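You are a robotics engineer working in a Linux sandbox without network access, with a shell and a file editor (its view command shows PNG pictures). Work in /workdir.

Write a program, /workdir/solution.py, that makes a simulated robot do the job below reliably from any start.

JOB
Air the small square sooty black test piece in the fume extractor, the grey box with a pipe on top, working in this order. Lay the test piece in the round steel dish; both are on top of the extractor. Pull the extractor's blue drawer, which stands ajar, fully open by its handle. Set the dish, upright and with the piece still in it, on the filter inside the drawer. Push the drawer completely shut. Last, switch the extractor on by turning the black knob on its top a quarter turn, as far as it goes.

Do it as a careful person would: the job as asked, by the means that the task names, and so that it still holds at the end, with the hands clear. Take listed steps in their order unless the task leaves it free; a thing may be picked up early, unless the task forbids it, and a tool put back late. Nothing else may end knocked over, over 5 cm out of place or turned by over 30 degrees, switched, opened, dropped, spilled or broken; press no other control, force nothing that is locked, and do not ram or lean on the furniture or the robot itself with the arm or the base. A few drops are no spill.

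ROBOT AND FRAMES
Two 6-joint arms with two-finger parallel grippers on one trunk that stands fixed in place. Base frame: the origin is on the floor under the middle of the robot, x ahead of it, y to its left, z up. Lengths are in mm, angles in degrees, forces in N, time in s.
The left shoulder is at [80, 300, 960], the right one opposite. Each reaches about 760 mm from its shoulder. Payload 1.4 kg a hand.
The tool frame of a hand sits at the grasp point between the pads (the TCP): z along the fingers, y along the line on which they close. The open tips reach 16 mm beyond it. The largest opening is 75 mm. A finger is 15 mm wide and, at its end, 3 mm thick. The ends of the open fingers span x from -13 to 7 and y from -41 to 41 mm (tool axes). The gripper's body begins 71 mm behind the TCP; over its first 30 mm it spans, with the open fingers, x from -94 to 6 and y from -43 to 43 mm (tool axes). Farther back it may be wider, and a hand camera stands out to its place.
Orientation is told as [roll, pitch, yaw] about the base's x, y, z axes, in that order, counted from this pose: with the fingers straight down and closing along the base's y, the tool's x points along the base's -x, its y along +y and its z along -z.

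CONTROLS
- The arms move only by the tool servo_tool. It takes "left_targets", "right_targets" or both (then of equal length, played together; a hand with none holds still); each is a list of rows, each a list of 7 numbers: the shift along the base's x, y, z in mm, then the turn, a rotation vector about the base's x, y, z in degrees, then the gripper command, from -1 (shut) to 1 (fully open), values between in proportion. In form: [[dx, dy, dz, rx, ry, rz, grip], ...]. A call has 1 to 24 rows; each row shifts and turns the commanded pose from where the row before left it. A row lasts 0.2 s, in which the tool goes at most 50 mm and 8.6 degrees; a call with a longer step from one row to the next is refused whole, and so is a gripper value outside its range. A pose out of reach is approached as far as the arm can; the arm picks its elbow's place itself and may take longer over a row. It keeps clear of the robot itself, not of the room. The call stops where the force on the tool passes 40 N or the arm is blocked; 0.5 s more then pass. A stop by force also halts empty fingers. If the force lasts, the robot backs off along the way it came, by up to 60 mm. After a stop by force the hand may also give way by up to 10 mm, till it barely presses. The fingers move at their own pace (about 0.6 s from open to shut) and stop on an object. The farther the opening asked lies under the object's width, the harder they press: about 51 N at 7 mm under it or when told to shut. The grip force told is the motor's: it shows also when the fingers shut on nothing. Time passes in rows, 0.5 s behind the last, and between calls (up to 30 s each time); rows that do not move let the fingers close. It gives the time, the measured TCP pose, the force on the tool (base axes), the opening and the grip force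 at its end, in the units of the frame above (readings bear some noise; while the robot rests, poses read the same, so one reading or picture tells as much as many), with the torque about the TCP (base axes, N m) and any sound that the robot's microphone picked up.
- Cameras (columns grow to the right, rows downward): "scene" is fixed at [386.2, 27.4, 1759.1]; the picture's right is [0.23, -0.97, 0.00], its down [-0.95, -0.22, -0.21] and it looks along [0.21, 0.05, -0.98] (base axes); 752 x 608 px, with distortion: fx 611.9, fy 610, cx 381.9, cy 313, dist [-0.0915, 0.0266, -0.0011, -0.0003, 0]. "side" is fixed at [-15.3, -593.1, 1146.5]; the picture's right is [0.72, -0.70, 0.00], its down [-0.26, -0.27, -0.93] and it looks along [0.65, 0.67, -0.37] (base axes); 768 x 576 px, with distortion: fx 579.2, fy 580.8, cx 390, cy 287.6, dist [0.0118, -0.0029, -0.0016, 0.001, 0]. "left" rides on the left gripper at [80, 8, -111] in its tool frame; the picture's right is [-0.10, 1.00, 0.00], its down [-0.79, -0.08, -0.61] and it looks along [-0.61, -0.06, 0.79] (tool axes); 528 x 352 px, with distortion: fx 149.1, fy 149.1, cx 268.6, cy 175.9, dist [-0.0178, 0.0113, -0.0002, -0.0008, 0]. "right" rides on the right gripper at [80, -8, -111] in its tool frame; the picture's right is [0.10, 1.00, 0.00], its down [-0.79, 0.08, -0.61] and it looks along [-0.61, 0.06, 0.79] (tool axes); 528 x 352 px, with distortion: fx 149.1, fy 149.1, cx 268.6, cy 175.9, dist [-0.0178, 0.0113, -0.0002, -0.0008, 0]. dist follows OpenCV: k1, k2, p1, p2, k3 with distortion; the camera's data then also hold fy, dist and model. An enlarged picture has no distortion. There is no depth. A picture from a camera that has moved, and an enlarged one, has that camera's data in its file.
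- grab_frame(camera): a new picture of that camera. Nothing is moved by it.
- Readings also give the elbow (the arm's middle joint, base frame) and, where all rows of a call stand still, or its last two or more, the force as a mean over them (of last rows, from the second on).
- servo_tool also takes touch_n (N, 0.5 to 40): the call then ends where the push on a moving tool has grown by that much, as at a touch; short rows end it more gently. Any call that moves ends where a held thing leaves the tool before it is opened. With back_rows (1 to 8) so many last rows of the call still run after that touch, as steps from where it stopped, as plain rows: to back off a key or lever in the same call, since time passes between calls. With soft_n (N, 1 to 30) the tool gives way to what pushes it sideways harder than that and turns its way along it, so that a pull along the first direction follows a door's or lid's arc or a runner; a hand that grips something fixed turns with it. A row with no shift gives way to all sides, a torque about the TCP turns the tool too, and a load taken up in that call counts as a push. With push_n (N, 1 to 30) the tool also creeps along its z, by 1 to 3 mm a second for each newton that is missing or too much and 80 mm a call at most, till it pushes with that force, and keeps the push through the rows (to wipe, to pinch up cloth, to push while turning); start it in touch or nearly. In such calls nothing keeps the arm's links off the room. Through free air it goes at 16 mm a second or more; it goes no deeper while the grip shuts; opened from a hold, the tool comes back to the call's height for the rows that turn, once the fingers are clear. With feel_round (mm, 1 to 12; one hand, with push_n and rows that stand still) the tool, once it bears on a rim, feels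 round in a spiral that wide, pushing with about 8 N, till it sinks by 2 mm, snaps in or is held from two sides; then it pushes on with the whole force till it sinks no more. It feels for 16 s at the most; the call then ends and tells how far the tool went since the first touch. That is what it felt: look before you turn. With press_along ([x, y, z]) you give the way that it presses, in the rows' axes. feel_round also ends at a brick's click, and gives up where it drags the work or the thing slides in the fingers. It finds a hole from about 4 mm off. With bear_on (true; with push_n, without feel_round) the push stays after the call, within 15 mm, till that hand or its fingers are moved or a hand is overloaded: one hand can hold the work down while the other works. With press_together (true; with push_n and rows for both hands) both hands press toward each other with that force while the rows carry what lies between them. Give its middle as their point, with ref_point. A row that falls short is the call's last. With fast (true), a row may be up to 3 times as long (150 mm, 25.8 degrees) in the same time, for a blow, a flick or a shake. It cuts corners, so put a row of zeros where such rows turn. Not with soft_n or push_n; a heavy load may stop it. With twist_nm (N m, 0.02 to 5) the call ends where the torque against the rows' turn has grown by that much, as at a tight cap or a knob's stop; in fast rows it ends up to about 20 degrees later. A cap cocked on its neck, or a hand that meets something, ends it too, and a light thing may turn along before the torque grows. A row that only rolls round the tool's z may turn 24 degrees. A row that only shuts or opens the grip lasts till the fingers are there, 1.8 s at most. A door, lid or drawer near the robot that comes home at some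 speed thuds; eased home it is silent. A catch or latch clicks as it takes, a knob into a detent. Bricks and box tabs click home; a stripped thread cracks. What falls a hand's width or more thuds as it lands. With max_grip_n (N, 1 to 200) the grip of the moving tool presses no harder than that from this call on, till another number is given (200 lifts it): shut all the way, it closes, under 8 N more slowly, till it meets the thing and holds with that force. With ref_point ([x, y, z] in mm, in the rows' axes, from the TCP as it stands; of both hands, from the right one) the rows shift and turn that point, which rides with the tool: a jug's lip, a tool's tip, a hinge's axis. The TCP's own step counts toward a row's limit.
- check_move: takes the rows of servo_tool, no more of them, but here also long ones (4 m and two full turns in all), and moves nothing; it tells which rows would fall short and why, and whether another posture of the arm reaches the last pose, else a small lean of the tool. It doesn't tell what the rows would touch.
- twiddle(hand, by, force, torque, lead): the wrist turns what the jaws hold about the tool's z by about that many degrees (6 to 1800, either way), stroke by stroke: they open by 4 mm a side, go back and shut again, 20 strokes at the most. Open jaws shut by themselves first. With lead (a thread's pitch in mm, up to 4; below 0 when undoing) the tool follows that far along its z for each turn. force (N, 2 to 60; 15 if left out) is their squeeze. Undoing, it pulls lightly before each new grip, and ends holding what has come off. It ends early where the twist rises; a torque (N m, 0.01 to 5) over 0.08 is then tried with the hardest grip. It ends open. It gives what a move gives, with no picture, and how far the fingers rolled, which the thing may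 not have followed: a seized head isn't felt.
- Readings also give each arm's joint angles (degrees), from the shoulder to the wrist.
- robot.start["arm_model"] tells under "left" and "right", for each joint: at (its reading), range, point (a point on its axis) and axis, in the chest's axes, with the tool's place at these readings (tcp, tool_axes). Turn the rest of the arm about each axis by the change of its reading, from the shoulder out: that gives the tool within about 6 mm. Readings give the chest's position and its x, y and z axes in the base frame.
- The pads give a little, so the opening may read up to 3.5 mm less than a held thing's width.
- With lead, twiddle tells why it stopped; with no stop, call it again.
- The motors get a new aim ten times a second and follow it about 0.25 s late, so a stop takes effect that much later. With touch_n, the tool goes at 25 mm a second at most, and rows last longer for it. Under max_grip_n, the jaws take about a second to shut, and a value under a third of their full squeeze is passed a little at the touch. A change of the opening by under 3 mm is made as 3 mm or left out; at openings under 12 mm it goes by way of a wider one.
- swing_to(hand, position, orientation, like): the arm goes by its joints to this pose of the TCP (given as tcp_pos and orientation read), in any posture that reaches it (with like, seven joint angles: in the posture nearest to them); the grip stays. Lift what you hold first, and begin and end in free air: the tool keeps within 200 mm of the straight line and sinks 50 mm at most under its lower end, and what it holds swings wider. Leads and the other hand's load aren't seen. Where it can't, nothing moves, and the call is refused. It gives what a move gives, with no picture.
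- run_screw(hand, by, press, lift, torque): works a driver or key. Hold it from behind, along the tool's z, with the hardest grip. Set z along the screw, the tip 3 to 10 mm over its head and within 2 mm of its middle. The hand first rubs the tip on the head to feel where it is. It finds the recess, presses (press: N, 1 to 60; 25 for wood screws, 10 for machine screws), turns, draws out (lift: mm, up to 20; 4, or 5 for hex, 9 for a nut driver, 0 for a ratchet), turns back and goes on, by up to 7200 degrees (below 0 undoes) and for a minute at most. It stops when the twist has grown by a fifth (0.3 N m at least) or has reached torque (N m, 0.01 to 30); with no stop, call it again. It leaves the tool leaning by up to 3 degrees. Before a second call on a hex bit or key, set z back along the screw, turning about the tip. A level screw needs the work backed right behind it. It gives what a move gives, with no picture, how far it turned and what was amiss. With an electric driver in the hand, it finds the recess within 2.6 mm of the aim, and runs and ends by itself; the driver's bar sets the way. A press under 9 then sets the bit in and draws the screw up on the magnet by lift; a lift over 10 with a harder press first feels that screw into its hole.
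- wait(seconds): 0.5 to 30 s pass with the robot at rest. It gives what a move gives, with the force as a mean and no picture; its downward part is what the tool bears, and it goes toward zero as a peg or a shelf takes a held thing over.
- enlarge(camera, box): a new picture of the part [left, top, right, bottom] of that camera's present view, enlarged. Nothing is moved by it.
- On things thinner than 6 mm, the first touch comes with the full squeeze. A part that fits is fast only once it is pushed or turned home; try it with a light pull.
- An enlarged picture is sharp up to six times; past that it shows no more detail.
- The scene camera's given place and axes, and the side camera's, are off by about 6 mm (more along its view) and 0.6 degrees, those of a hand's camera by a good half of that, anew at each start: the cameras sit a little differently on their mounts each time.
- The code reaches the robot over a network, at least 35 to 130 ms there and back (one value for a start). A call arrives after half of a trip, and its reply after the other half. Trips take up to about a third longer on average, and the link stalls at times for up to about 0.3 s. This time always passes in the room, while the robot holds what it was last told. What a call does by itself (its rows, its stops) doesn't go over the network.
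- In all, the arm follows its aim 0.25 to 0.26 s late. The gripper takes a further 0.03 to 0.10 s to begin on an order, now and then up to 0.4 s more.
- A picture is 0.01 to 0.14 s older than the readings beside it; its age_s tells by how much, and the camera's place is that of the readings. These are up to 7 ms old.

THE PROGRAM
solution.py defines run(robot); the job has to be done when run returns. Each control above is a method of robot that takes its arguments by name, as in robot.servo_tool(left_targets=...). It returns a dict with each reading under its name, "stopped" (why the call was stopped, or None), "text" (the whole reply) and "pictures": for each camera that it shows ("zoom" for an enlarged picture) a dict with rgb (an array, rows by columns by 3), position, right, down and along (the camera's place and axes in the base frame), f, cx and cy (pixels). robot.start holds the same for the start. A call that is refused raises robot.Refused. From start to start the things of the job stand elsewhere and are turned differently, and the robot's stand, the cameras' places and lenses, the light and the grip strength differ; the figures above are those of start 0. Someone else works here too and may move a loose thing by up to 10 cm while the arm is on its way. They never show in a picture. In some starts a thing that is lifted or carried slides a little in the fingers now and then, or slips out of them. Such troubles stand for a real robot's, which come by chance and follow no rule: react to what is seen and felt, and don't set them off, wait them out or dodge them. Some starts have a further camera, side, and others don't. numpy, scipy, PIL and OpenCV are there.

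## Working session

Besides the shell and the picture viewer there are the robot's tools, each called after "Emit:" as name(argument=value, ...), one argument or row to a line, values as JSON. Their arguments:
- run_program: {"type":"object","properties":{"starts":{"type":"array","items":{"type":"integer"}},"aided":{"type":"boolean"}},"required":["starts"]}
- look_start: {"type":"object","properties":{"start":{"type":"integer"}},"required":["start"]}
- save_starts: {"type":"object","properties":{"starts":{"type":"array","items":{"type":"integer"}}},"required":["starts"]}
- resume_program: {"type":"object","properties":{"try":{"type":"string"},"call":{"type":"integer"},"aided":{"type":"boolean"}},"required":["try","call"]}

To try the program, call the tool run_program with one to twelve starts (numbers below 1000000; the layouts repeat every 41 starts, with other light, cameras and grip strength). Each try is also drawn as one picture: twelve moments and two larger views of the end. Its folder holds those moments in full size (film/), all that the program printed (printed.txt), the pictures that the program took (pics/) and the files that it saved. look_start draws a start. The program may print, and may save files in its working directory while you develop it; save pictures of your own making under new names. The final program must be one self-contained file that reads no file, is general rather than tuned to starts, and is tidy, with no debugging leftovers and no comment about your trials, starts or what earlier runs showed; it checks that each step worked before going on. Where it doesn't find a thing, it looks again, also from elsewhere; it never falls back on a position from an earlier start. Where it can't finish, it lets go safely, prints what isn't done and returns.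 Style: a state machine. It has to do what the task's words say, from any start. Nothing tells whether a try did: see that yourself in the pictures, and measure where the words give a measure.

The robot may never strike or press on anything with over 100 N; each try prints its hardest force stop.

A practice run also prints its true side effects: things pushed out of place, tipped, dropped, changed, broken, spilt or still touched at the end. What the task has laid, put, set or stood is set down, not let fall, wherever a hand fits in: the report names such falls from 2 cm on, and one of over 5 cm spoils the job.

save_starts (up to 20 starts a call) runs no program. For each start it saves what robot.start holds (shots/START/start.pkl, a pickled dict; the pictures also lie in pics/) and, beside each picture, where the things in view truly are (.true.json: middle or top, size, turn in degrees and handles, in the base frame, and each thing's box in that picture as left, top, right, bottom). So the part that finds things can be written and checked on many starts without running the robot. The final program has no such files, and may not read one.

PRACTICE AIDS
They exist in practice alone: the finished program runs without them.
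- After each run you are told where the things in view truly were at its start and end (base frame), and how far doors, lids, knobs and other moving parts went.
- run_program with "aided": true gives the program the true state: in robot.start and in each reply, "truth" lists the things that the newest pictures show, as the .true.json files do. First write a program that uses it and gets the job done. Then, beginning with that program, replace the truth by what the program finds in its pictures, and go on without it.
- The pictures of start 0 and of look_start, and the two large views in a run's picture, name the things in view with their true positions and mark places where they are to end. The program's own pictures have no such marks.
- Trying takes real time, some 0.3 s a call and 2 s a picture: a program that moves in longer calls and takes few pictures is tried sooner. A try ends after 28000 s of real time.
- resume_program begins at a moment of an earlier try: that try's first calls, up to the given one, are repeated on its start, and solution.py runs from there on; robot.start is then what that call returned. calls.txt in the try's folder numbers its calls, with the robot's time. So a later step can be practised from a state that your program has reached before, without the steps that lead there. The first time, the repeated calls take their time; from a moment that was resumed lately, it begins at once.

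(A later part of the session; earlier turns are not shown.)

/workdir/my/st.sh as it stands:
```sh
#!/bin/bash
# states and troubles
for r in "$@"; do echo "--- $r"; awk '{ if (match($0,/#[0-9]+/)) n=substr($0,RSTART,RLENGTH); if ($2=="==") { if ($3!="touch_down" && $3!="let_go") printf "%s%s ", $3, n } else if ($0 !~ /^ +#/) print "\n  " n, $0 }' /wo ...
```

```bash
cd /workdir && cat src/f_plan.py
```

```text
# ---------------------------------------------------------------------------------- planning
# A planner yields (rating, choice) pairs. A grip holds the tool's pose and the way to leave it,
# both in the frame of its thing.

Grip = namedtuple("Grip", "arm tool gap away shift", defaults=[None])
SURFACES = ("extractor", "filter", "dish floor")
HANDLE_GAP, WALL_GAP, RIDGE_GAP, PIECE_RELEASE_GAP = 36.0, 28.0, 26.0, 62.0
WALL_FLARE = 16.0
EASY_REACH = 630.0
OPEN_AIR = 120.0
NEAR = 36.0
PIECE_POINTS = np.array(list(itertools.product((-25, 0, 25), (-25, 0, 25), (0, 8))), float)
DISH_POINTS = np.vstack([ring(height * Z, radius, DARK, count)[:, POINT] for height, radius, count in (
    (0, 0, 1), (0, 30, 8), (0, DISH_WALL_FOOT, 20), (DISH_HEIGHT / 2, 69, 20), (DISH_HEIGHT, DISH_RADIUS, 20))])
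POINTS_OF = {"piece": PIECE_POINTS, "dish": DISH_POINTS}


def load_points(arm):
    return np.vstack([apply(held, POINTS_OF[name]) for name, held in arm.load.items()]) if arm.load else None


def clearance(arm, posture, opening, obstacles, touching=(), ignoring=(), load=None):
    """The least distance of the arm, and of the points of its load, from the obstacles.

    The fingertips and the load may come near those named in touching.
    """
    local = hand_points(arm.side, round(opening))
    tips = local[:, 2] > -20
    if load is not None:
        local, tips = np.vstack([local, load]), np.r_[tips, np.ones(len(load), bool)]
    _, elbow, wrist, hand = apply(arm.base, skeleton(arm.side, posture))
    motor = hand + 40 * arm.base[:3, :3] @ rot("zy", posture[0], posture[1:4].sum() - 180) @ X
    links = np.vstack([np.linspace(elbow, wrist, 6), hand, motor])
    points = np.vstack([apply(arm.tool_at(posture), local), links])
    radii, tips = np.r_[np.zeros(len(local)), np.full(len(links), 42.0)], np.r_[tips, np.zeros(len(links), bool)]
    least = np.inf
    for name, bodies in obstacles.items():
        chosen = ~tips if name in touching else slice(None)
        for body in bodies if name not in ignoring else ():
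            least = min(least, (body.distance(points[chosen]) - radii[chosen]).min())
    return least


def between(arm, a, b):
    """Closely spaced postures from b back to just before a."""
    count = int(np.linalg.norm(difference(arm.tool_at(a), arm.tool_at(b))[:3]) / 14 + np.abs(b - a).max() / 8) + 3
    return (blend(a, b, share) for share in np.linspace(0, 1, count)[:0:-1])


def route(arm, goal, obstacles, margin):
    """A way to a posture that keeps the margin, or as much of it as there is. None if there is none."""
    start, load = arm.posture, load_points(arm)
    least_room = min(0, arm.room(start), arm.room(goal)) - 3

    def free_at(posture):
        return clearance(arm, posture, arm.opening, obstacles, load=load) if arm.room(posture) >= least_room else -np.inf

    way = hop(arm, start, goal, free_at, margin)
    if way is None:
        up, down = (way_up(arm, end, free_at, margin) for end in (start, goal))
        across = up and down and hop(arm, up[-1], down[-1], free_at, margin)
        way = across and up[1:] + across + down[-2::-1]
    return way


def hop(arm, start, goal, free_at, margin):
    """The lowest way to a posture that goes straight up, across and down. None if there is none."""
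    ends = [(arm.tool_at(end), free_at(end)) for end in (start, goal)]

    def allowed(posture):
        tool = arm.tool_at(posture)
        return free_at(posture) >= min(margin, *(free - 2 + 0.15 * np.linalg.norm(difference(end, tool)) for end, free in ends))

    def clear(a, b):
        return all(map(allowed, between(arm, a, b)))

    if clear(start, goal):
        return [goal]
    heights = [end[2, 3] for end, _ in ends]
    for extra, retreat in sorted(itertools.product((0, 20, 40, 70, 110, 170, 240), (0, 70, 150)), key=sum):
        over = [arm.raised(end, max(heights) + extra - height, retreat) for end, height in zip((start, goal), heights)]
        if all(clear(a, b) for a, b in zip([start, *over], [*over, goal])):
            return [*over, goal]
    return None


def way_up(arm, start, free_at, margin):
    """A way that brings the hand aside and then up into the open, bettered by random changes. None if there is none."""
    chance, start_free = np.random.default_rng(0), free_at(start)
    sizes = np.array([15, 40, 8, 0, 0, 0] if arm.load else [15, 40, 8, 20, 15, 25])
    best, best_change, best_cost = None, np.zeros(6), np.inf
    for scale in np.r_[0, chance.uniform(0.1, 1.2, 400)]:
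        change = best_change + scale * sizes * chance.standard_normal(6) * chance.integers(2, size=6)
        aside = raised(start, *change[:2]) + np.insert(change[2:], 1, (0, 0))
        way = [start, aside, arm.raised(aside, max(OPEN_AIR - arm.tool_at(aside)[2, 3], 0), 0)]
        cost = 0.0
        for stage in chance.permutation([*between(arm, *way[1:]), *between(arm, *way[:2])]):
            cost += max(min(margin, start_free) - free_at(stage), 0) ** 2
            if cost >= best_cost:
                break
        else:
            best, best_change, best_cost = way, change, cost
        if best_cost < 10:
            break
    return best if best_cost < 100 else None


def standoff(arm, tool, away, obstacles, farthest):
    """The distance from a tool pose, on the way away from it, at which the arm has the most room."""
    return max(np.linspace(farthest, NEAR, 4), key=lambda distance: min(
        clearance(arm, arm.toward(pose(distance * away) @ tool), arm.opening, obstacles), 25))


def hand_pose(point, azimuth, tilt, bank=0.0, roll=0.0, at=(0, 0, 0)):
    """The tool pose that has its own point `at` on `point`, with the fingers tilted toward the azimuth."""
    rotation = rot("zxyz", azimuth, bank, -tilt, roll) @ FINGERS_DOWN
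    return pose(point - rotation @ at, rotation)


def lifted(tool, height):
    return pose(height * Z) @ tool


def backed(tool, distance):
    return tool @ pose(-distance * Z)


def tip_height(tool):
    return apply(tool, TIP_CORNERS)[:, 2].min()


def ease(arm, tool, gap, obstacles, least=3.0, **exceptions):
    """A rating of the room that a tool pose leaves round the arm and in its joints, or None if there is too little."""
    posture = arm.solve(tool)
    if posture is None:
        return None
    free = clearance(arm, posture, gap, obstacles, **exceptions)
    return min(free, 14.0) + 0.5 * min(arm.room(posture), 16.0) if free >= least else None


def piece_lays(scene, arm, in_hand):
    """Tool poses that rest the held piece on the dish's floor."""
    floor = apply(scene.places["dish"], DISH_FLOOR * Z)
    obstacles, load = scene.obstacles(arm, without=("piece",)), apply(in_hand, PIECE_POINTS)
    level = np.degrees(np.arctan2(-in_hand[0, 2], -in_hand[2, 2]))
    for swing, slant, ahead in itertools.product(range(-60, 61, 20), range(-24, 25, 8), (-12, 0, 12)):
        azimuth = arm.bearing(floor) + swing
        tool = hand_pose(floor + ahead * rot("z", azimuth) @ X, azimuth, level + slant, at=load.mean(0))
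        tool = lifted(tool, floor[2] - min(apply(tool, load)[:, 2].min(), tip_height(tool)))
        rating = ease(arm, tool, PIECE_RELEASE_GAP, obstacles, touching=SURFACES, load=load)
        if rating is not None:
            yield rating - 0.4 * abs(slant) - 0.25 * abs(ahead) - 0.02 * abs(swing), tool


def piece_tool(azimuth, tilt, short):
    """The tool pose astride the piece, short of its middle by that much, with the fingertips on what it lies on."""
    tool = hand_pose(-short * rot("z", azimuth) @ X, azimuth, tilt, at=(4, 0, 12))
    return lifted(tool, -tip_height(tool))


def piece_grips(scene, arm, then_lay=True):
    """Grips that are sure enough to carry the piece and, if asked, let it be laid in the dish."""
    place, obstacles = scene.places["piece"], scene.obstacles(arm, without=("piece",))
    for tilt in range(4, 69, 4):
        options = []
        for side, skew, short in itertools.product(range(0, 360, 90), (-14, -7, 0, 7, 14), (0, 5, 10)):
            tool = piece_tool(side + skew, tilt, short)
            rating = ease(arm, place @ tool, WIDEST, obstacles, 5.0, touching=SURFACES)
            if rating is not None:
                options.append((rating - 0.4 * abs(skew) - 0.5 * short - 0.08 * abs(tilt - 24), tool))
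        if options:
            rating, tool = max(options, key=lambda option: option[0])
            after = max((lay for lay, _ in piece_lays(scene, arm, inv(tool))), default=None) if then_lay else 0.0
            if after is not None:
                yield rating + 0.7 * after, Grip(arm, tool, WIDEST, Z)


def piece_drags(scene, arm):
    """Pinches of the piece's near end, each with a shift over the top that makes it easier to take."""
    place, obstacles = scene.places["piece"], scene.obstacles(arm, without=("piece",))
    middle, bearing = place[:3, 3], arm.bearing(place[:3, 3])
    others = [body for name in ("room", "knob", "dish") for body in obstacles[name]]

    def free(point):
        return min(TOP_HALF - np.abs(point[:2]).max(), *(body.distance(point + 5 * Z) - 15 for body in others))

    pinches, shifts = [], []
    for side, skew in itertools.product(range(0, 360, 90), range(-30, 31, 5)):
        corner = np.sqrt(2) * PIECE_HALF[0] * np.sin(np.radians(45 - abs(skew)))
        for tilt, bite in itertools.product((*range(10, 40, 10), *range(40, 81, 2)), (2, 5, 8, 12)):
            tool = piece_tool(side + skew, tilt, max(corner - bite, 0))
            rating = ease(arm, place @ tool, WIDEST, obstacles, 2.0, touching=SURFACES)
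            if rating is not None:
                pinches.append((0.8 * rating + bite - 0.1 * abs(skew) - 0.05 * tilt, tool))
    for swing, length in itertools.product(range(-80, 81, 10), range(20, 121, 10)) if pinches else ():
        shift = -length * rot("z", bearing + swing) @ X
        if all(free(point) >= min(free(middle) - 1, 40) for point in np.linspace(middle, middle + shift, 8)):
            too_far = max(np.linalg.norm((middle + shift - arm.shoulder)[:2]) - EASY_REACH, 0)
            shifts.append((min(free(middle + shift), 70) - too_far - 0.1 * length, shift))
    for (rating, tool), (worth, shift) in itertools.product(leading(pinches, 4), leading(shifts, 40)):
        stages = (pose(share * shift + 4 * Z) @ place @ tool for share in (0.25, 0.5, 0.75, 1))
        if all(ease(arm, stage, WIDEST, obstacles, 2.0, touching=SURFACES) is not None for stage in stages):
            yield rating + 0.2 * worth, Grip(arm, tool, WIDEST, Z, shift)


def dish_sets(scene, arm, in_hand, spots):
    """Tool poses that stand the held dish upright on one of the rated spots."""
    obstacles, load = scene.obstacles(arm, without=("piece", "dish")), apply(in_hand, DISH_POINTS)
    for (worth, spot), yaw in itertools.product(spots, range(0, 360, 15)):
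        tool = pose(spot, rot("z", yaw)) @ inv(in_hand)
        rating = ease(arm, tool, WALL_GAP, obstacles, 8.0, touching=("filter" if spot[2] < -1 else "extractor",), load=load)
        if rating is not None:
            yield rating + worth - 0.01 * abs(arm.solve(tool)[5]), tool


def dish_grips(scene, arm, spots):
    """Pinches of the dish's wall with which it can be taken to one of the spots."""
    place, obstacles = scene.places["dish"], scene.obstacles(arm, without=("dish",))
    options = []
    for azimuth, side, tilt in itertools.product(range(0, 360, 15), (-1, 1), range(-10, 51, 10)):
        outward = side * rot("z", azimuth) @ Y
        tool = hand_pose(69.5 * outward + 33 * Z, azimuth, tilt, -side * WALL_FLARE, at=(-2, 0, 0))
        upward = Z + np.tan(np.radians(WALL_FLARE)) * outward
        tool = pose((DISH_FLOOR + 6 - tip_height(tool)) * upward) @ tool
        rating = ease(arm, place @ tool, WALL_GAP, obstacles, touching=SURFACES)
        if rating is not None:
            options.append((rating - 0.12 * abs(tilt - 12), Grip(arm, tool, WALL_GAP, upward)))
    found = 0
    for rating, grip in leading(options):
        after = max((rating for rating, _ in dish_sets(scene, arm, inv(grip.tool), spots)), default=None)
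        if after is not None:
            yield rating + after, grip
            found += 1
        if found == 25:
            break


def filter_spots(scene, _arm):
    return [(-0.3 * np.hypot(x, y), apply(scene.filter, (x, y, 0))) for x, y in ((0, 0), (-25, 0), (25, 0), (0, -18), (0, 18))]


def top_spots(scene, arm):
    """Free spots on the top for the dish, near the arm and out of its way to the piece."""
    obstacles, piece = scene.obstacles(arm), scene.places["piece"][:3, 3]
    others = [body for name in ("room", "knob", "piece") for body in obstacles[name]]
    nearest = min(scene.arms.values(), key=lambda each: np.linalg.norm(each.shoulder - piece))
    lane = Box((-240, -40, 0), (0, 40, 50), pose(piece, rot("z", nearest.bearing(piece))))
    spots = []
    for x, y in itertools.product(range(-135, 136, 15), repeat=2):
        spot = np.array([x, y, 0.0])
        free = min(body.distance(spot + 5 * Z) for body in others) - DISH_RADIUS
        if free > 15 and np.linalg.norm(spot - scene.places.get("dish", pose(1000 * Z))[:3, 3]) > 30:
            too_far = max(np.linalg.norm((spot - arm.shoulder)[:2]) - EASY_REACH, 0)
            spots.append((0.1 * min(free, 40) + 0.3 * min(lane.distance(spot) - DISH_RADIUS, 50) - 0.15 * too_far, spot))
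    return leading(spots, 4)


def lookouts(scene, arm, name):
    """Postures from which the hand's camera overlooks the region of a thing."""
    target = {"drawer": pose(-scene.drawer_out * Y) @ pose(FRONT_AT), "knob": pose(KNOB_AT)}.get(name, scene.places.get(name, pose()))[:3, 3]
    obstacles = scene.obstacles(arm)
    for swing, height in ((0, 130), (35, 200), (-35, 90)):
        options = []
        for short, extra, tilt in itertools.product(range(40, 281, 40), (0, 80, 160), (-20, 0, 20)):
            azimuth = arm.bearing(target) + swing
            tool = hand_pose(target + (height + extra) * Z - short * rot("z", azimuth) @ X, azimuth, tilt)
            if ease(arm, tool, WIDEST, obstacles, 40.0) is not None:
                options.append((-short - extra - abs(tilt), arm.solve(tool)))
        if options:
            yield best_of(options)


def handle_grips(scene, arm):
    """Grips on the handle that the arm can keep over the drawer's whole run."""
    stages = [pose(-out * Y) for out in np.linspace(-8, DRAWER_TRAVEL + 8, 4)]
    obstacles = [scene.obstacles(arm, scene.in_drawer, drawer=stage) for stage in stages]
    surroundings = {name: obstacles[0][name] for name in ("room", "robot")}
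    for azimuth, lean, tilt, aside in itertools.product((0, 180), range(25, 86, 10), range(-30, 51, 10), (-25, 0, 25)):
        tool = hand_pose(HANDLE_AT + aside * X, azimuth, tilt, lean if azimuth == 0 else -lean, at=(-6, 0, -2))
        postures = [arm.solve(stage @ tool, 3.0) for stage in stages]
        postures += [arm.solve(backed(stages[k] @ tool, NEAR)) for k in (0, -1)]
        if any(posture is None for posture in postures):
            continue
        free = min(clearance(arm, posture, HANDLE_GAP, around, ("drawer",), ("handle",))
                   for posture, around in zip(postures, obstacles + [obstacles[0], obstacles[-1]]))
        if free > 8:
            roomy = min(clearance(arm, posture, HANDLE_GAP, surroundings) for posture in postures)
            room, lever = min(map(arm.room, postures)), abs(arm.shoulder[0] - aside)
            rating = min(free, 25) + min(roomy, 35) + min(room, 15) - 0.15 * abs(tilt - 10) - 0.1 * abs(aside) - 0.04 * lever
            yield rating, Grip(arm, tool, HANDLE_GAP, -tool[:3, 2])


def knob_tool(arm, azimuth):
    """The pose with the fingers on the knob's ridge at that azimuth, leaning no more than the arm's length demands."""
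    middle = np.add(KNOB_AT, (KNOB_HEIGHT - 5) * Z)
    for lean in range(0, 26):
        rotation = rot("zyz", arm.bearing(middle), -lean, azimuth - arm.bearing(middle)) @ FINGERS_DOWN
        tool = pose(middle - rotation @ (-1.5, 0, 6), rotation)
        posture = backward(arm.side, inv(arm.base) @ tool)
        if posture is not None and posture[2] > JOINT_LOW[2] + 5:
            break
    return tool


def knob_grips(scene, arm):
    """Grips on the knob's ridge, rated by how far the wrist can turn it from there."""
    place, obstacles = scene.places["knob"], scene.obstacles(arm)
    left = max(scene.knob_angle - KNOB_ON, 0) + 15
    for flip, ahead in itertools.product((0, 180), range(0, 21, 4)):
        turned = -1
        for turn in np.linspace(ahead, max(left, ahead), 10):
            if ease(arm, knob_tool(arm, scene.knob_angle + flip - turn), RIDGE_GAP, obstacles, ignoring=("knob",)) is None:
                break
            turned = turn
        if turned > ahead:
            tool = knob_tool(arm, scene.knob_angle + flip - ahead)
            yield turned - 0.5 * ahead - (180 - tilt_of(tool)), Grip(arm, inv(place) @ tool, RIDGE_GAP, Z)
```

```bash
cd /workdir && cat src/g_job.py src/z_dev.py
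```

```text
# --------------------------------------------------------------------------------------- job

class State(Enum):
    SURVEY = auto()
    TAKE_PIECE = auto()
    DRAW_PIECE_NEARER = auto()
    SHIFT_DISH = auto()
    LAY_PIECE = auto()
    OPEN_DRAWER = auto()
    TAKE_DISH = auto()
    SET_DISH = auto()
    SHUT_DRAWER = auto()
    TURN_KNOB = auto()
    FINISHED = auto()


STEPS = (("laying the test piece in the dish", State.LAY_PIECE), ("opening the drawer", State.OPEN_DRAWER),
         ("setting the dish on the filter", State.SET_DISH), ("shutting the drawer", State.SHUT_DRAWER),
         ("switching the extractor on", State.TURN_KNOB))
AFTER_SETBACK = {State.DRAW_PIECE_NEARER: State.TAKE_PIECE, State.SHIFT_DISH: State.TAKE_PIECE,
                 State.LAY_PIECE: State.TAKE_PIECE, State.SET_DISH: State.TAKE_DISH}
MOST_VISITS = 9
GENTLE_GRIP = 25.0
FIRM_PUSH = 26.0
LEAVING_HANDLE = 25.0
WIDTH_IN_HAND = {"piece": (44.0, 58.0), "dish": (0.8, 12.0), "drawer": (6.0, 20.0), "knob": (5.0, 18.0)}


class Job:
    """The state machine. Each state's method gives the next state, or raises a Setback."""

    def __init__(self, robot):
        self.robot = robot
        self.scene = Scene(robot)
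        self.contact = None
        self.taken_from = None
        self.handle_grip = None
        self.at_handle = None

    def run(self):
        state, visits = State.SURVEY, Counter()
        while state is not State.FINISHED and visits[state] < MOST_VISITS:
            visits[state] += 1
            try:
                state = getattr(self, state.name.lower())()
            except (Setback, self.robot.Refused) as trouble:
                print(f"{state.name}: {trouble}")
                self.attempt(self.recover)
                state = AFTER_SETBACK.get(state, state)
        for arm in self.scene.arms.values():
            self.attempt(self.rest, arm)
        undone = [step for step, last in STEPS if state.value <= last.value]
        print("Not done: " + ", ".join(undone) if undone else "The job is done.")

    def attempt(self, action, *arguments):
        """Run an action that may fail. Tells whether it worked."""
        try:
            action(*arguments)
        except (Setback, self.robot.Refused) as trouble:
            print(f"{action.__name__}: {trouble}")
            return False
        return True

    # States

    def survey(self):
        scene, reply = self.scene, self.robot.start
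        if not scene.arms:
            base = scene.find_extractor({name: scene.picture(name) for name in reply["pictures"] if name not in ARM_BASE}, reply)
            if base is None:
                raise Setback("the extractor isn't in sight")
            scene.arms = {side: Arm(self.robot, side, base) for side in ARM_BASE}
        for arm in scene.arms.values():
            scene.hand_view(arm)
            self.rest(arm)
        self.find("drawer")
        return State.TAKE_PIECE

    def take_piece(self):
        scene = self.scene
        self.find("dish")
        self.find("piece")
        if scene.piece_in_dish:
            return State.OPEN_DRAWER
        grip = self.approach("piece", piece_grips)
        if grip is None:
            can_take = any(any(piece_grips(scene, arm, then_lay=False)) for arm in scene.arms.values())
            return State.SHIFT_DISH if can_take else State.DRAW_PIECE_NEARER
        self.touch_down(grip.arm, scene.places["piece"] @ grip.tool)
        self.close_on(grip.arm, "piece")
        across = grip.arm.tool[:3, 1]
        middle = scene.places["piece"][:3, 3]
        middle = middle + across * (across @ (grip.arm.tool[:3, 3] - middle))
        scene.places["piece"] = pose(middle, rot("z", np.degrees(np.arctan2(-across[0], across[1]))))
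        self.lift(grip.arm, "piece")
        return State.LAY_PIECE

    def draw_piece_nearer(self):
        scene = self.scene
        grip = self.approach("piece", piece_drags)
        if grip is None:
            return State.SHIFT_DISH
        arm, tool = grip.arm, scene.places["piece"] @ grip.tool
        self.touch_down(arm, tool)
        arm.grip(0.0, GENTLE_GRIP)
        if arm.opening < WIDTH_IN_HAND["piece"][0]:
            raise Setback("the fingers don't hold the piece")
        self.taken_from = scene.places["piece"]
        scene.take(arm, "piece")
        arm.move([arm.toward(pose(share * grip.shift + 4 * Z) @ tool) for share in np.linspace(0, 1, 6)], 8.0, strain=0.0)
        self.touch_down(arm, pose(grip.shift) @ tool, 4.0)
        self.let_go()
        return State.TAKE_PIECE

    def shift_dish(self):
        grip = self.pick_dish_up(top_spots)
        self.put_dish_down(grip.arm, top_spots)
        return State.TAKE_PIECE

    def lay_piece(self):
        scene, arm = self.scene, self.contact.arm
        for _ in range(4):
            tool = best_of(piece_lays(scene, arm, arm.load["piece"]))
            if tool is None:
                raise Setback("the piece can't be brought into the dish")
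            dish = scene.places["dish"]
            self.travel(arm, arm.toward(lifted(tool, DISH_HEIGHT - DISH_FLOOR + 16)))
            if not self.glance("dish", arm):
                raise Setback("the dish isn't in sight")
            moved = scene.places["dish"][:3, 3] - dish[:3, 3]
            if np.linalg.norm(moved) < 6:
                break
        else:
            raise Setback("the dish doesn't stay in place")
        self.touch_down(arm, pose(moved) @ tool)
        self.let_go(PIECE_RELEASE_GAP)
        self.rest(arm)
        self.find("dish")
        self.find("piece")
        return State.OPEN_DRAWER if scene.piece_in_dish else State.TAKE_PIECE

    def open_drawer(self):
        if self.scene.drawer_out < DRAWER_TRAVEL - 1:
            self.slide_drawer(DRAWER_TRAVEL)
        return State.TAKE_DISH

    def take_dish(self):
        self.find("dish")
        self.find("piece")
        if not self.scene.piece_in_dish:
            return State.TAKE_PIECE
        self.pick_dish_up(filter_spots, "piece")
        return State.SET_DISH

    def set_dish(self):
        scene = self.scene
        self.put_dish_down(self.contact.arm, filter_spots)
        self.find("dish")
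        self.find("piece")
        return State.SHUT_DRAWER if scene.dish_on_filter and scene.piece_in_dish else State.TAKE_DISH

    def shut_drawer(self):
        self.slide_drawer(0.0)
        self.attempt(self.rest, self.at_handle)
        return State.TURN_KNOB

    def turn_knob(self):
        scene = self.scene
        self.find("knob")
        grip = self.approach("knob", knob_grips)
        if grip is None:
            raise Setback("no arm can turn the knob")
        arm, tool = grip.arm, scene.places["knob"] @ grip.tool
        arm.reach(tool, pace=6.0, within=3.0)
        self.close_on(arm, "knob", GENTLE_GRIP)
        begin = yaw_of(tool) + 180
        stop = begin - (wrap(begin - 90, 180) + 90 - KNOB_ON)
        arm.move([arm.toward(knob_tool(arm, azimuth)) for azimuth in np.linspace(begin, stop + 2, 10)[1:]], 10.0)
        opening = arm.opening
        for beyond in (3, 7, 11, 15):
            arm.reach(knob_tool(arm, stop - beyond), pace=8.0, strain=4.0)
            if arm.opening > opening + 1.2:  # at its stop, the ridge pries the fingers apart
                break
            opening = min(opening, arm.opening)
        arm.grip(grip.gap)
        self.let_go()
        self.rest(arm)
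        self.find("knob")
        if scene.knob_angle > KNOB_ON + 4:
            raise Setback("the knob isn't at its stop")
        return State.FINISHED

    # Looking

    def views(self, name):
        """Views in which to look for a thing: those at hand first, then from elsewhere."""
        scene = self.scene
        for camera in scene.cameras:
            yield scene.fixed_view(camera, name)
        free_arms = [arm for arm in scene.arms.values() if self.attempt(self.rest, arm)]
        for camera in scene.cameras:
            yield scene.fixed_view(camera, name)
        for arm in scene.arms.values():
            yield scene.hand_view(arm)
        for arm in free_arms:
            for posture in lookouts(scene, arm, name):
                self.travel(arm, posture)
                yield scene.hand_view(arm)
            self.rest(arm)

    def find(self, name):
        if not any(self.scene.spot(view, name) for view in self.views(name)):
            raise Setback(f"the {name} isn't in sight")

    def glance(self, name, arm):
        """Look from the hand where it is and, without moving, whether a loose thing has been moved. Tells whether it was seen."""
        scene = self.scene
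        view = scene.hand_view(arm)
        return name in BUILT_IN or scene.spot(view, name) or any(scene.spot(scene.fixed_view(camera, name), name)
                                                                 for camera in scene.cameras)

    # Moving

    def travel(self, arm, goal):
        way = route(arm, goal, self.scene.obstacles(arm), 16.0 if arm.load else 25.0)
        if way is None:
            raise Setback(f"the {arm.side} arm has no clear way")
        if arm is self.at_handle:
            self.at_handle = None
        arm.move(way, 16.0 if arm.load else 30.0)

    def rest(self, arm):
        goal = arm.posture_at(raised(arm.home, 100, 90))
        if np.abs(goal - arm.posture).max() > 4:
            self.travel(arm, goal)

    def approach(self, name, planner):
        """Bring a hand up to a thing, planning anew whenever it is seen elsewhere. Gives the grip, if there is one."""
        scene = self.scene
        for attempt in range(6):
            grip = best_of((rating - LEAVING_HANDLE * (arm is self.at_handle), grip)
                           for arm in scene.arms.values() for rating, grip in planner(scene, arm))
            if grip is None:
                return None
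            arm, planned = grip.arm, scene.places[name]
            away = planned[:3, :3] @ grip.away
            room = min(arm.room(arm.toward(planned @ grip.tool)), 10) - 3 - attempt
            for other in scene.arms.values():
                if other not in (arm, self.at_handle):
                    self.rest(other)
            if arm.gap != grip.gap:
                arm.grip(grip.gap)
            for look, distance in enumerate((standoff(arm, planned @ grip.tool, away, scene.obstacles(arm), 75.0), NEAR)):
                self.travel(arm, arm.toward(pose(distance * away) @ scene.places[name] @ grip.tool))
                if not self.glance(name, arm) and look == 0 and attempt % 2 == 0:
                    self.find(name)
                    break
                if np.linalg.norm(difference(planned, scene.places[name])) > 8 or arm.solve(scene.places[name] @ grip.tool, room) is None:
                    break
            else:
                self.contact = grip._replace(away=away)
                arm.reach(pose(24 * away) @ scene.places[name] @ grip.tool, within=4.0)
                return grip
        raise Setback(f"the {name} doesn't stay in place")

    @staticmethod
    def touch_down(arm, tool, hover=10.0):
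        """Lower the hand until it bears on something, at about that pose."""
        arm.reach(lifted(tool, hover), pace=8.0, within=4.5)
        arm.follow([arm.toward(tool)], 4.0, strain=4.0)
        stalls = 0
        for _ in range(8):
            stalls = stalls + 1 if arm.press(-4 * Z, 3.0, strain=4.0) < 1.5 else 0
            above = arm.tool[2, 3] - tool[2, 3]
            if stalls >= (1 if above < 3 else 3) or above < -8:
                break

    @staticmethod
    def close_on(arm, name, force=200.0):
        arm.grip(0.0, force)
        least, most = WIDTH_IN_HAND[name]
        if not least <= arm.opening <= most:
            raise Setback(f"the fingers don't hold the {name}")

    @staticmethod
    def still_holds(arm):
        return bool(arm.load) and arm.opening >= WIDTH_IN_HAND[next(iter(arm.load))][0]

    def lift(self, arm, name, *inside):
        self.taken_from = self.scene.places[name]
        self.scene.take(arm, name, *inside)
        arm.reach(lifted(arm.tool, 22), pace=6.0, within=12.0, strain=0.0)
        if not self.still_holds(arm):
            raise Setback(f"the {name} has slipped out")
        self.scene.hand_view(arm)

    def let_go(self, gap=None):
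        """Ease the arm's pressure, open the fingers and back off."""
        (arm, _, usual, away, _), self.contact = self.contact, None
        self.scene.leave(arm)
        arm.follow([arm.posture], 5.0, strain=0.0)
        if arm.gap != (gap or usual):
            arm.grip(gap or usual)
        tool = arm.tool
        distances = np.linspace(0, standoff(arm, tool, away, self.scene.obstacles(arm), 55.0), 4)[1:]
        arm.move([arm.toward(pose(distance * away) @ tool) for distance in distances], 10.0, strain=0.0)

    def put_back(self, arm):
        tool = self.taken_from @ inv(next(iter(arm.load.values())))
        self.travel(arm, arm.toward(lifted(tool, 20)))
        self.touch_down(arm, tool)

    def recover(self):
        """After a setback, put back what is still held and get clear."""
        if self.contact:
            if self.still_holds(self.contact.arm):
                self.attempt(self.put_back, self.contact.arm)
            self.let_go()

    # Parts of states

    def pick_dish_up(self, spots, *inside):
        grip = self.approach("dish", lambda scene, arm: dish_grips(scene, arm, spots(scene, arm)))
        if grip is None:
            raise Setback("no arm can take the dish")
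        grip.arm.reach(self.scene.places["dish"] @ grip.tool, pace=6.0, within=3.5)
        self.close_on(grip.arm, "dish")
        self.lift(grip.arm, "dish", *inside)
        return grip

    def put_dish_down(self, arm, spots):
        scene = self.scene
        for height in (50, 20):
            tool = best_of(dish_sets(scene, arm, arm.load["dish"], spots(scene, arm)))
            if tool is None:
                raise Setback("the dish can't be brought to its place")
            place = tool @ arm.load["dish"]
            self.travel(arm, arm.toward(lifted(tool, height)))
            scene.hand_view(arm)
        self.touch_down(arm, place @ inv(arm.load["dish"]))
        outward = unit((arm.tool[:3, 3] - place[:3, 3]) * (1, 1, 0))
        self.contact = self.contact._replace(away=Z + np.tan(np.radians(WALL_FLARE)) * outward)
        self.let_go()
        self.rest(arm)

    def slide_drawer(self, end):
        """Take the drawer by its handle to one of its stops. The hand then waits by the handle."""
        scene = self.scene
        self.find("drawer")
        grip = self.handle_grip or best_of(option for arm in scene.arms.values() for option in handle_grips(scene, arm))
        if grip is None:
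            raise Setback("no arm can take the handle")
        self.handle_grip = self.approach("drawer", lambda *_: [(0.0, grip)])
        arm, ahead = grip.arm, -Y if end else Y

        def left():
            return ahead @ (grip.tool[:3, 3] - end * Y - arm.tool[:3, 3])

        arm.reach(scene.places["drawer"] @ grip.tool, within=3.5)
        self.close_on(arm, "drawer")
        if left() > 15:
            arm.move([arm.toward(pose(way * ahead) @ arm.tool) for way in np.linspace(0, left() - 10, 13)[1:]], 14.0, 8.0)
        stalls = 0
        for _ in range(12):
            stalls = stalls + 1 if arm.press(5 * ahead, 0.6, strain=12.0) < 2.5 else 0
            if stalls >= (1 if left() < 0 else 2 if left() < 8 else 4) or left() < 5 and arm.force > FIRM_PUSH:
                break
        scene.slide(abs(end - max(left(), 0)))
        self.let_go()
        self.at_handle = arm
        self.find("drawer")
        if ahead[1] * (scene.drawer_out - end) > 5:
            raise Setback(f"the drawer is {abs(end - scene.drawer_out):.0f} mm from its stop")
        scene.slide(end)


def run(robot):
    Job(robot).run()

# ======================= development wrapper
import pickle, time, traceback
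np.set_printoptions(precision=1, suppress=True, linewidth=220)
LOG = []; REC = []; TRUTH = {}; CTX = {}
def log(*a): LOG.append(' '.join(str(x) for x in a))
def r1(a): return np.round(a, 1).tolist()
def true_E():
    if 'E' not in CTX:
        if 'extractor switch' not in TRUTH: return None
        a = -unit(np.array(TRUTH['filter drawer']['axis'], float)); R = np.array([[a[1], -a[0], 0], a, Z]).T
        CTX['E'] = pose(TRUTH['extractor switch']['pivot'] - R @ KNOB_AT, R)
    return CTX['E']
def true_str(name):
    E = true_E()
    t = TRUTH.get({'piece': 'sooty test piece', 'dish': 'steel parts dish', 'drawer': 'filter drawer', 'knob': 'extractor switch'}[name])
    if E is None or t is None: return ''
    if 'now' in t: return f"true {t['now']}"
    return f"true {r1(apply(inv(E), t['centre']) - Z * (4 if name == 'piece' else 21))} yaw {wrap(t['yaw'] - yaw_of(E), 90):.0f} tilt {t['tilt']}"
def place_str(p): return f"{r1(p[:3, 3])} yaw {wrap(yaw_of(p), 180):.0f} tilt {tilt_of(p):.1f}"
class Spy:
    def __init__(s, robot):
        s._r = robot; s.start = robot.start; s.Refused = robot.Refused; s.n = 0
        for t in robot.start.get('truth', []): TRUTH[t['name']] = t
    def __getattr__(s, name):
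        f = getattr(s._r, name)
        def call(**k):
            r = f(**k); s.n += 1
            for t in r.get('truth', []): TRUTH[t['name']] = t
            if name == 'servo_tool':
                side = 'left' if 'left_targets' in k else 'right'; rows = np.array(k[side + '_targets']); arm = CTX['job'].scene.arms.get(side)
                T = arm.tool_at(arm.posture_at(joints_of(r, side))) if arm else np.eye(4)
                log(f"   #{s.n} {side[0]} n{len(rows)} d{rows[:, :3].sum(0).round().astype(int).tolist()} at {r1(T[:3, 3])} q{joints_of(r, side).round().astype(int).tolist()} F{np.round(r[side + '_ft_force']).astype(int).tolist()} tz{r[side + '_torque'][2]} o{r[side + '_opening']}", (r['stopped'] or '')[:110], *[l for l in r['text'].split('\n') if 'sound' in l or 'heard' in l])
            CTX['n'] = s.n
            return r
        return call
def wrap_all():
    fit0 = View.fit
    def fit(self, places, spreads, *a, **k):
        f = fit0(self, places, spreads, *a, **k); CTX.setdefault('fits', []).append(f); return f
    View.fit = fit
    hv0 = Scene.hand_view
    def hv(self, arm, *a, **k):
        t0 = arm.tool; v = hv0(self, arm, *a, **k); f = CTX['fits'][-1]; v.n = CTX['n']
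        log(f"  #{v.n} look {arm.side[0]} {'' if v.camera is f.camera else 'UNTRUSTED'} jump {r1(difference(t0, f.camera @ inv(arm.mount)))}", *[f"{n[:2]}{f.support[n]:.2f}/{f.seen[n]}" for n in f.support])
        REC.append(('hand', v.n, arm.side, t0 @ arm.mount, v.camera, arm.tool, arm.opening, dict(self.places), dict(TRUTH)))
        return v
    Scene.hand_view = hv
    sp0 = Scene.spot
    def sp(self, view, name, *a, **k):
        CTX['fits'] = []; before = dict(self.places); ok = sp0(self, view, name, *a, **k); F = sorted(CTX['fits'], key=lambda f: -merit(f, name))
        far = [f for f in F if np.linalg.norm(difference(f.places[name], F[0].places[name])[slice(3, 6) if name == 'knob' else slice(0, 3)]) > 8]
        n = getattr(view, 'n', None) or CTX.get('n', 0)
        log(f"  #{n} spot {name} {'hand' if hasattr(view, 'n') else 'fixed'} {ok}", *[f"{f.support[name]:.2f}/{f.seen[name]}" for f in F[:1] + far[:1]], place_str(self.places[name]) if name in self.places else '', true_str(name))
        REC.append(('spot', n, name, view.camera, [(type(b).__name__, vars(b)) for b in view.screens], before, dict(self.places), ok, dict(TRUTH)))
        return ok
    Scene.spot = sp
    cl0 = Scene.check_load
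    def cl(arm, view):
        CTX['fits'] = []; name, held = next(iter(arm.load.items())); r = cl0(arm, view)
        log(f"  #{CTX['n']} load {name}", *[f"{f.support[name]:.2f}/{f.seen[name]} " for f in CTX['fits']], r1(difference(np.eye(4), arm.load[name] @ inv(held))), place_str(arm.tool @ arm.load[name]), true_str(name))
        REC.append(('load', CTX['n'], arm.side, name, held, arm.mount, arm.opening, arm.load[name], arm.tool, dict(TRUTH)))
        return r
    Scene.check_load = staticmethod(cl)
    def traced(name):
        f0 = getattr(Job, name)
        def f(self, *a, **k): print('==', name); return f0(self, *a, **k)
        f.__name__ = name; setattr(Job, name, f)
    for st in list(State)[:-1]: traced(st.name.lower())
    traced('let_go')
    init0 = Job.__init__
    def init(self, robot): CTX['job'] = self; init0(self, robot)
    Job.__init__ = init
main = globals().get('experiment') or run
def run(robot):
    wrap_all(); t = time.time()
    globals()['print'] = lambda *a: log(f'[{time.time() - t:.0f}s]', *a)
    try: main(Spy(robot))
    except Exception: log(traceback.format_exc())
    log(f'real {time.time() - t:.0f}s')
    open('log.txt', 'w').write('\n'.join(LOG) + '\n'); pickle.dump(REC, open('rec.pkl', 'wb'))
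```

```bash
cd /workdir/my && ./st.sh 016_start0 016_start32 016_start1 016_start10 016_start38 016_start11 016_start35 016_start28; grep -c thud ../runs/016*/log.txt; grep -h -o "heard.*" ../runs/016*/log.txt | sort | uniq -c
```

```text
--- 016_start0
survey take_piece#7 draw_piece_nearer#13 shift_dish#13 take_piece#37 lay_piece#54 
  #55 [170s] LAY_PIECE: the left arm was stopped: stopped in row 4 (left hand): the held thing left the tool; the commanded pose is now the measured one
take_piece#58 lay_piece#87 open_drawer#100 take_dish#120 set_dish#136 shut_drawer#151 turn_knob#174 
  #196 [465s] The job is done.
  #196 real 465s
--- 016_start32
survey take_piece#7 lay_piece#21 open_drawer#33 take_dish#54 set_dish#66 shut_drawer#81 turn_knob#102 
  #125 [316s] The job is done.
  #125 real 316s
--- 016_start1
survey take_piece#7 draw_piece_nearer#9 take_piece#28 lay_piece#45 open_drawer#56 take_dish#75 set_dish#89 shut_drawer#107 turn_knob#127 
  #146 [344s] The job is done.
  #146 real 344s
--- 016_start10
survey take_piece#7 draw_piece_nearer#9 take_piece#28 lay_piece#44 open_drawer#57 take_dish#76 set_dish#89 shut_drawer#104 turn_knob#124 
  #143 [350s] The job is done.
  #143 real 350s
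--- 016_start38
survey take_piece#7 lay_piece#23 open_drawer#35 take_dish#54 set_dish#67 shut_drawer#87 turn_knob#108 
  #130 [320s] The job is done.
  #130 real 320s
--- 016_start11
survey take_piece#6 lay_piece#22 open_drawer#35 take_dish#54 set_dish#66 shut_drawer#81 turn_knob#101 
  #123 [277s] The job is done.
  #123 real 277s
--- 016_start35
survey take_piece#6 draw_piece_nearer#8 take_piece#29 lay_piece#45 open_drawer#56 take_dish#76 set_dish#90 shut_drawer#105 turn_knob#127 
  #147 [333s] The job is done.
  #147 real 333s
--- 016_start28
survey take_piece#7 lay_piece#27 open_drawer#38 take_dish#57 set_dish#72 shut_drawer#89 turn_knob#109 
  #134 [305s] The job is done.
  #134 real 305s
../runs/016_start0/log.txt:0
../runs/016_start1/log.txt:0
../runs/016_start10/log.txt:0
../runs/016_start11/log.txt:0
../runs/016_start28/log.txt:0
../runs/016_start32/log.txt:0
../runs/016_start35/log.txt:1
../runs/016_start38/log.txt:0
      8 heard: click
      1 heard: thud
```

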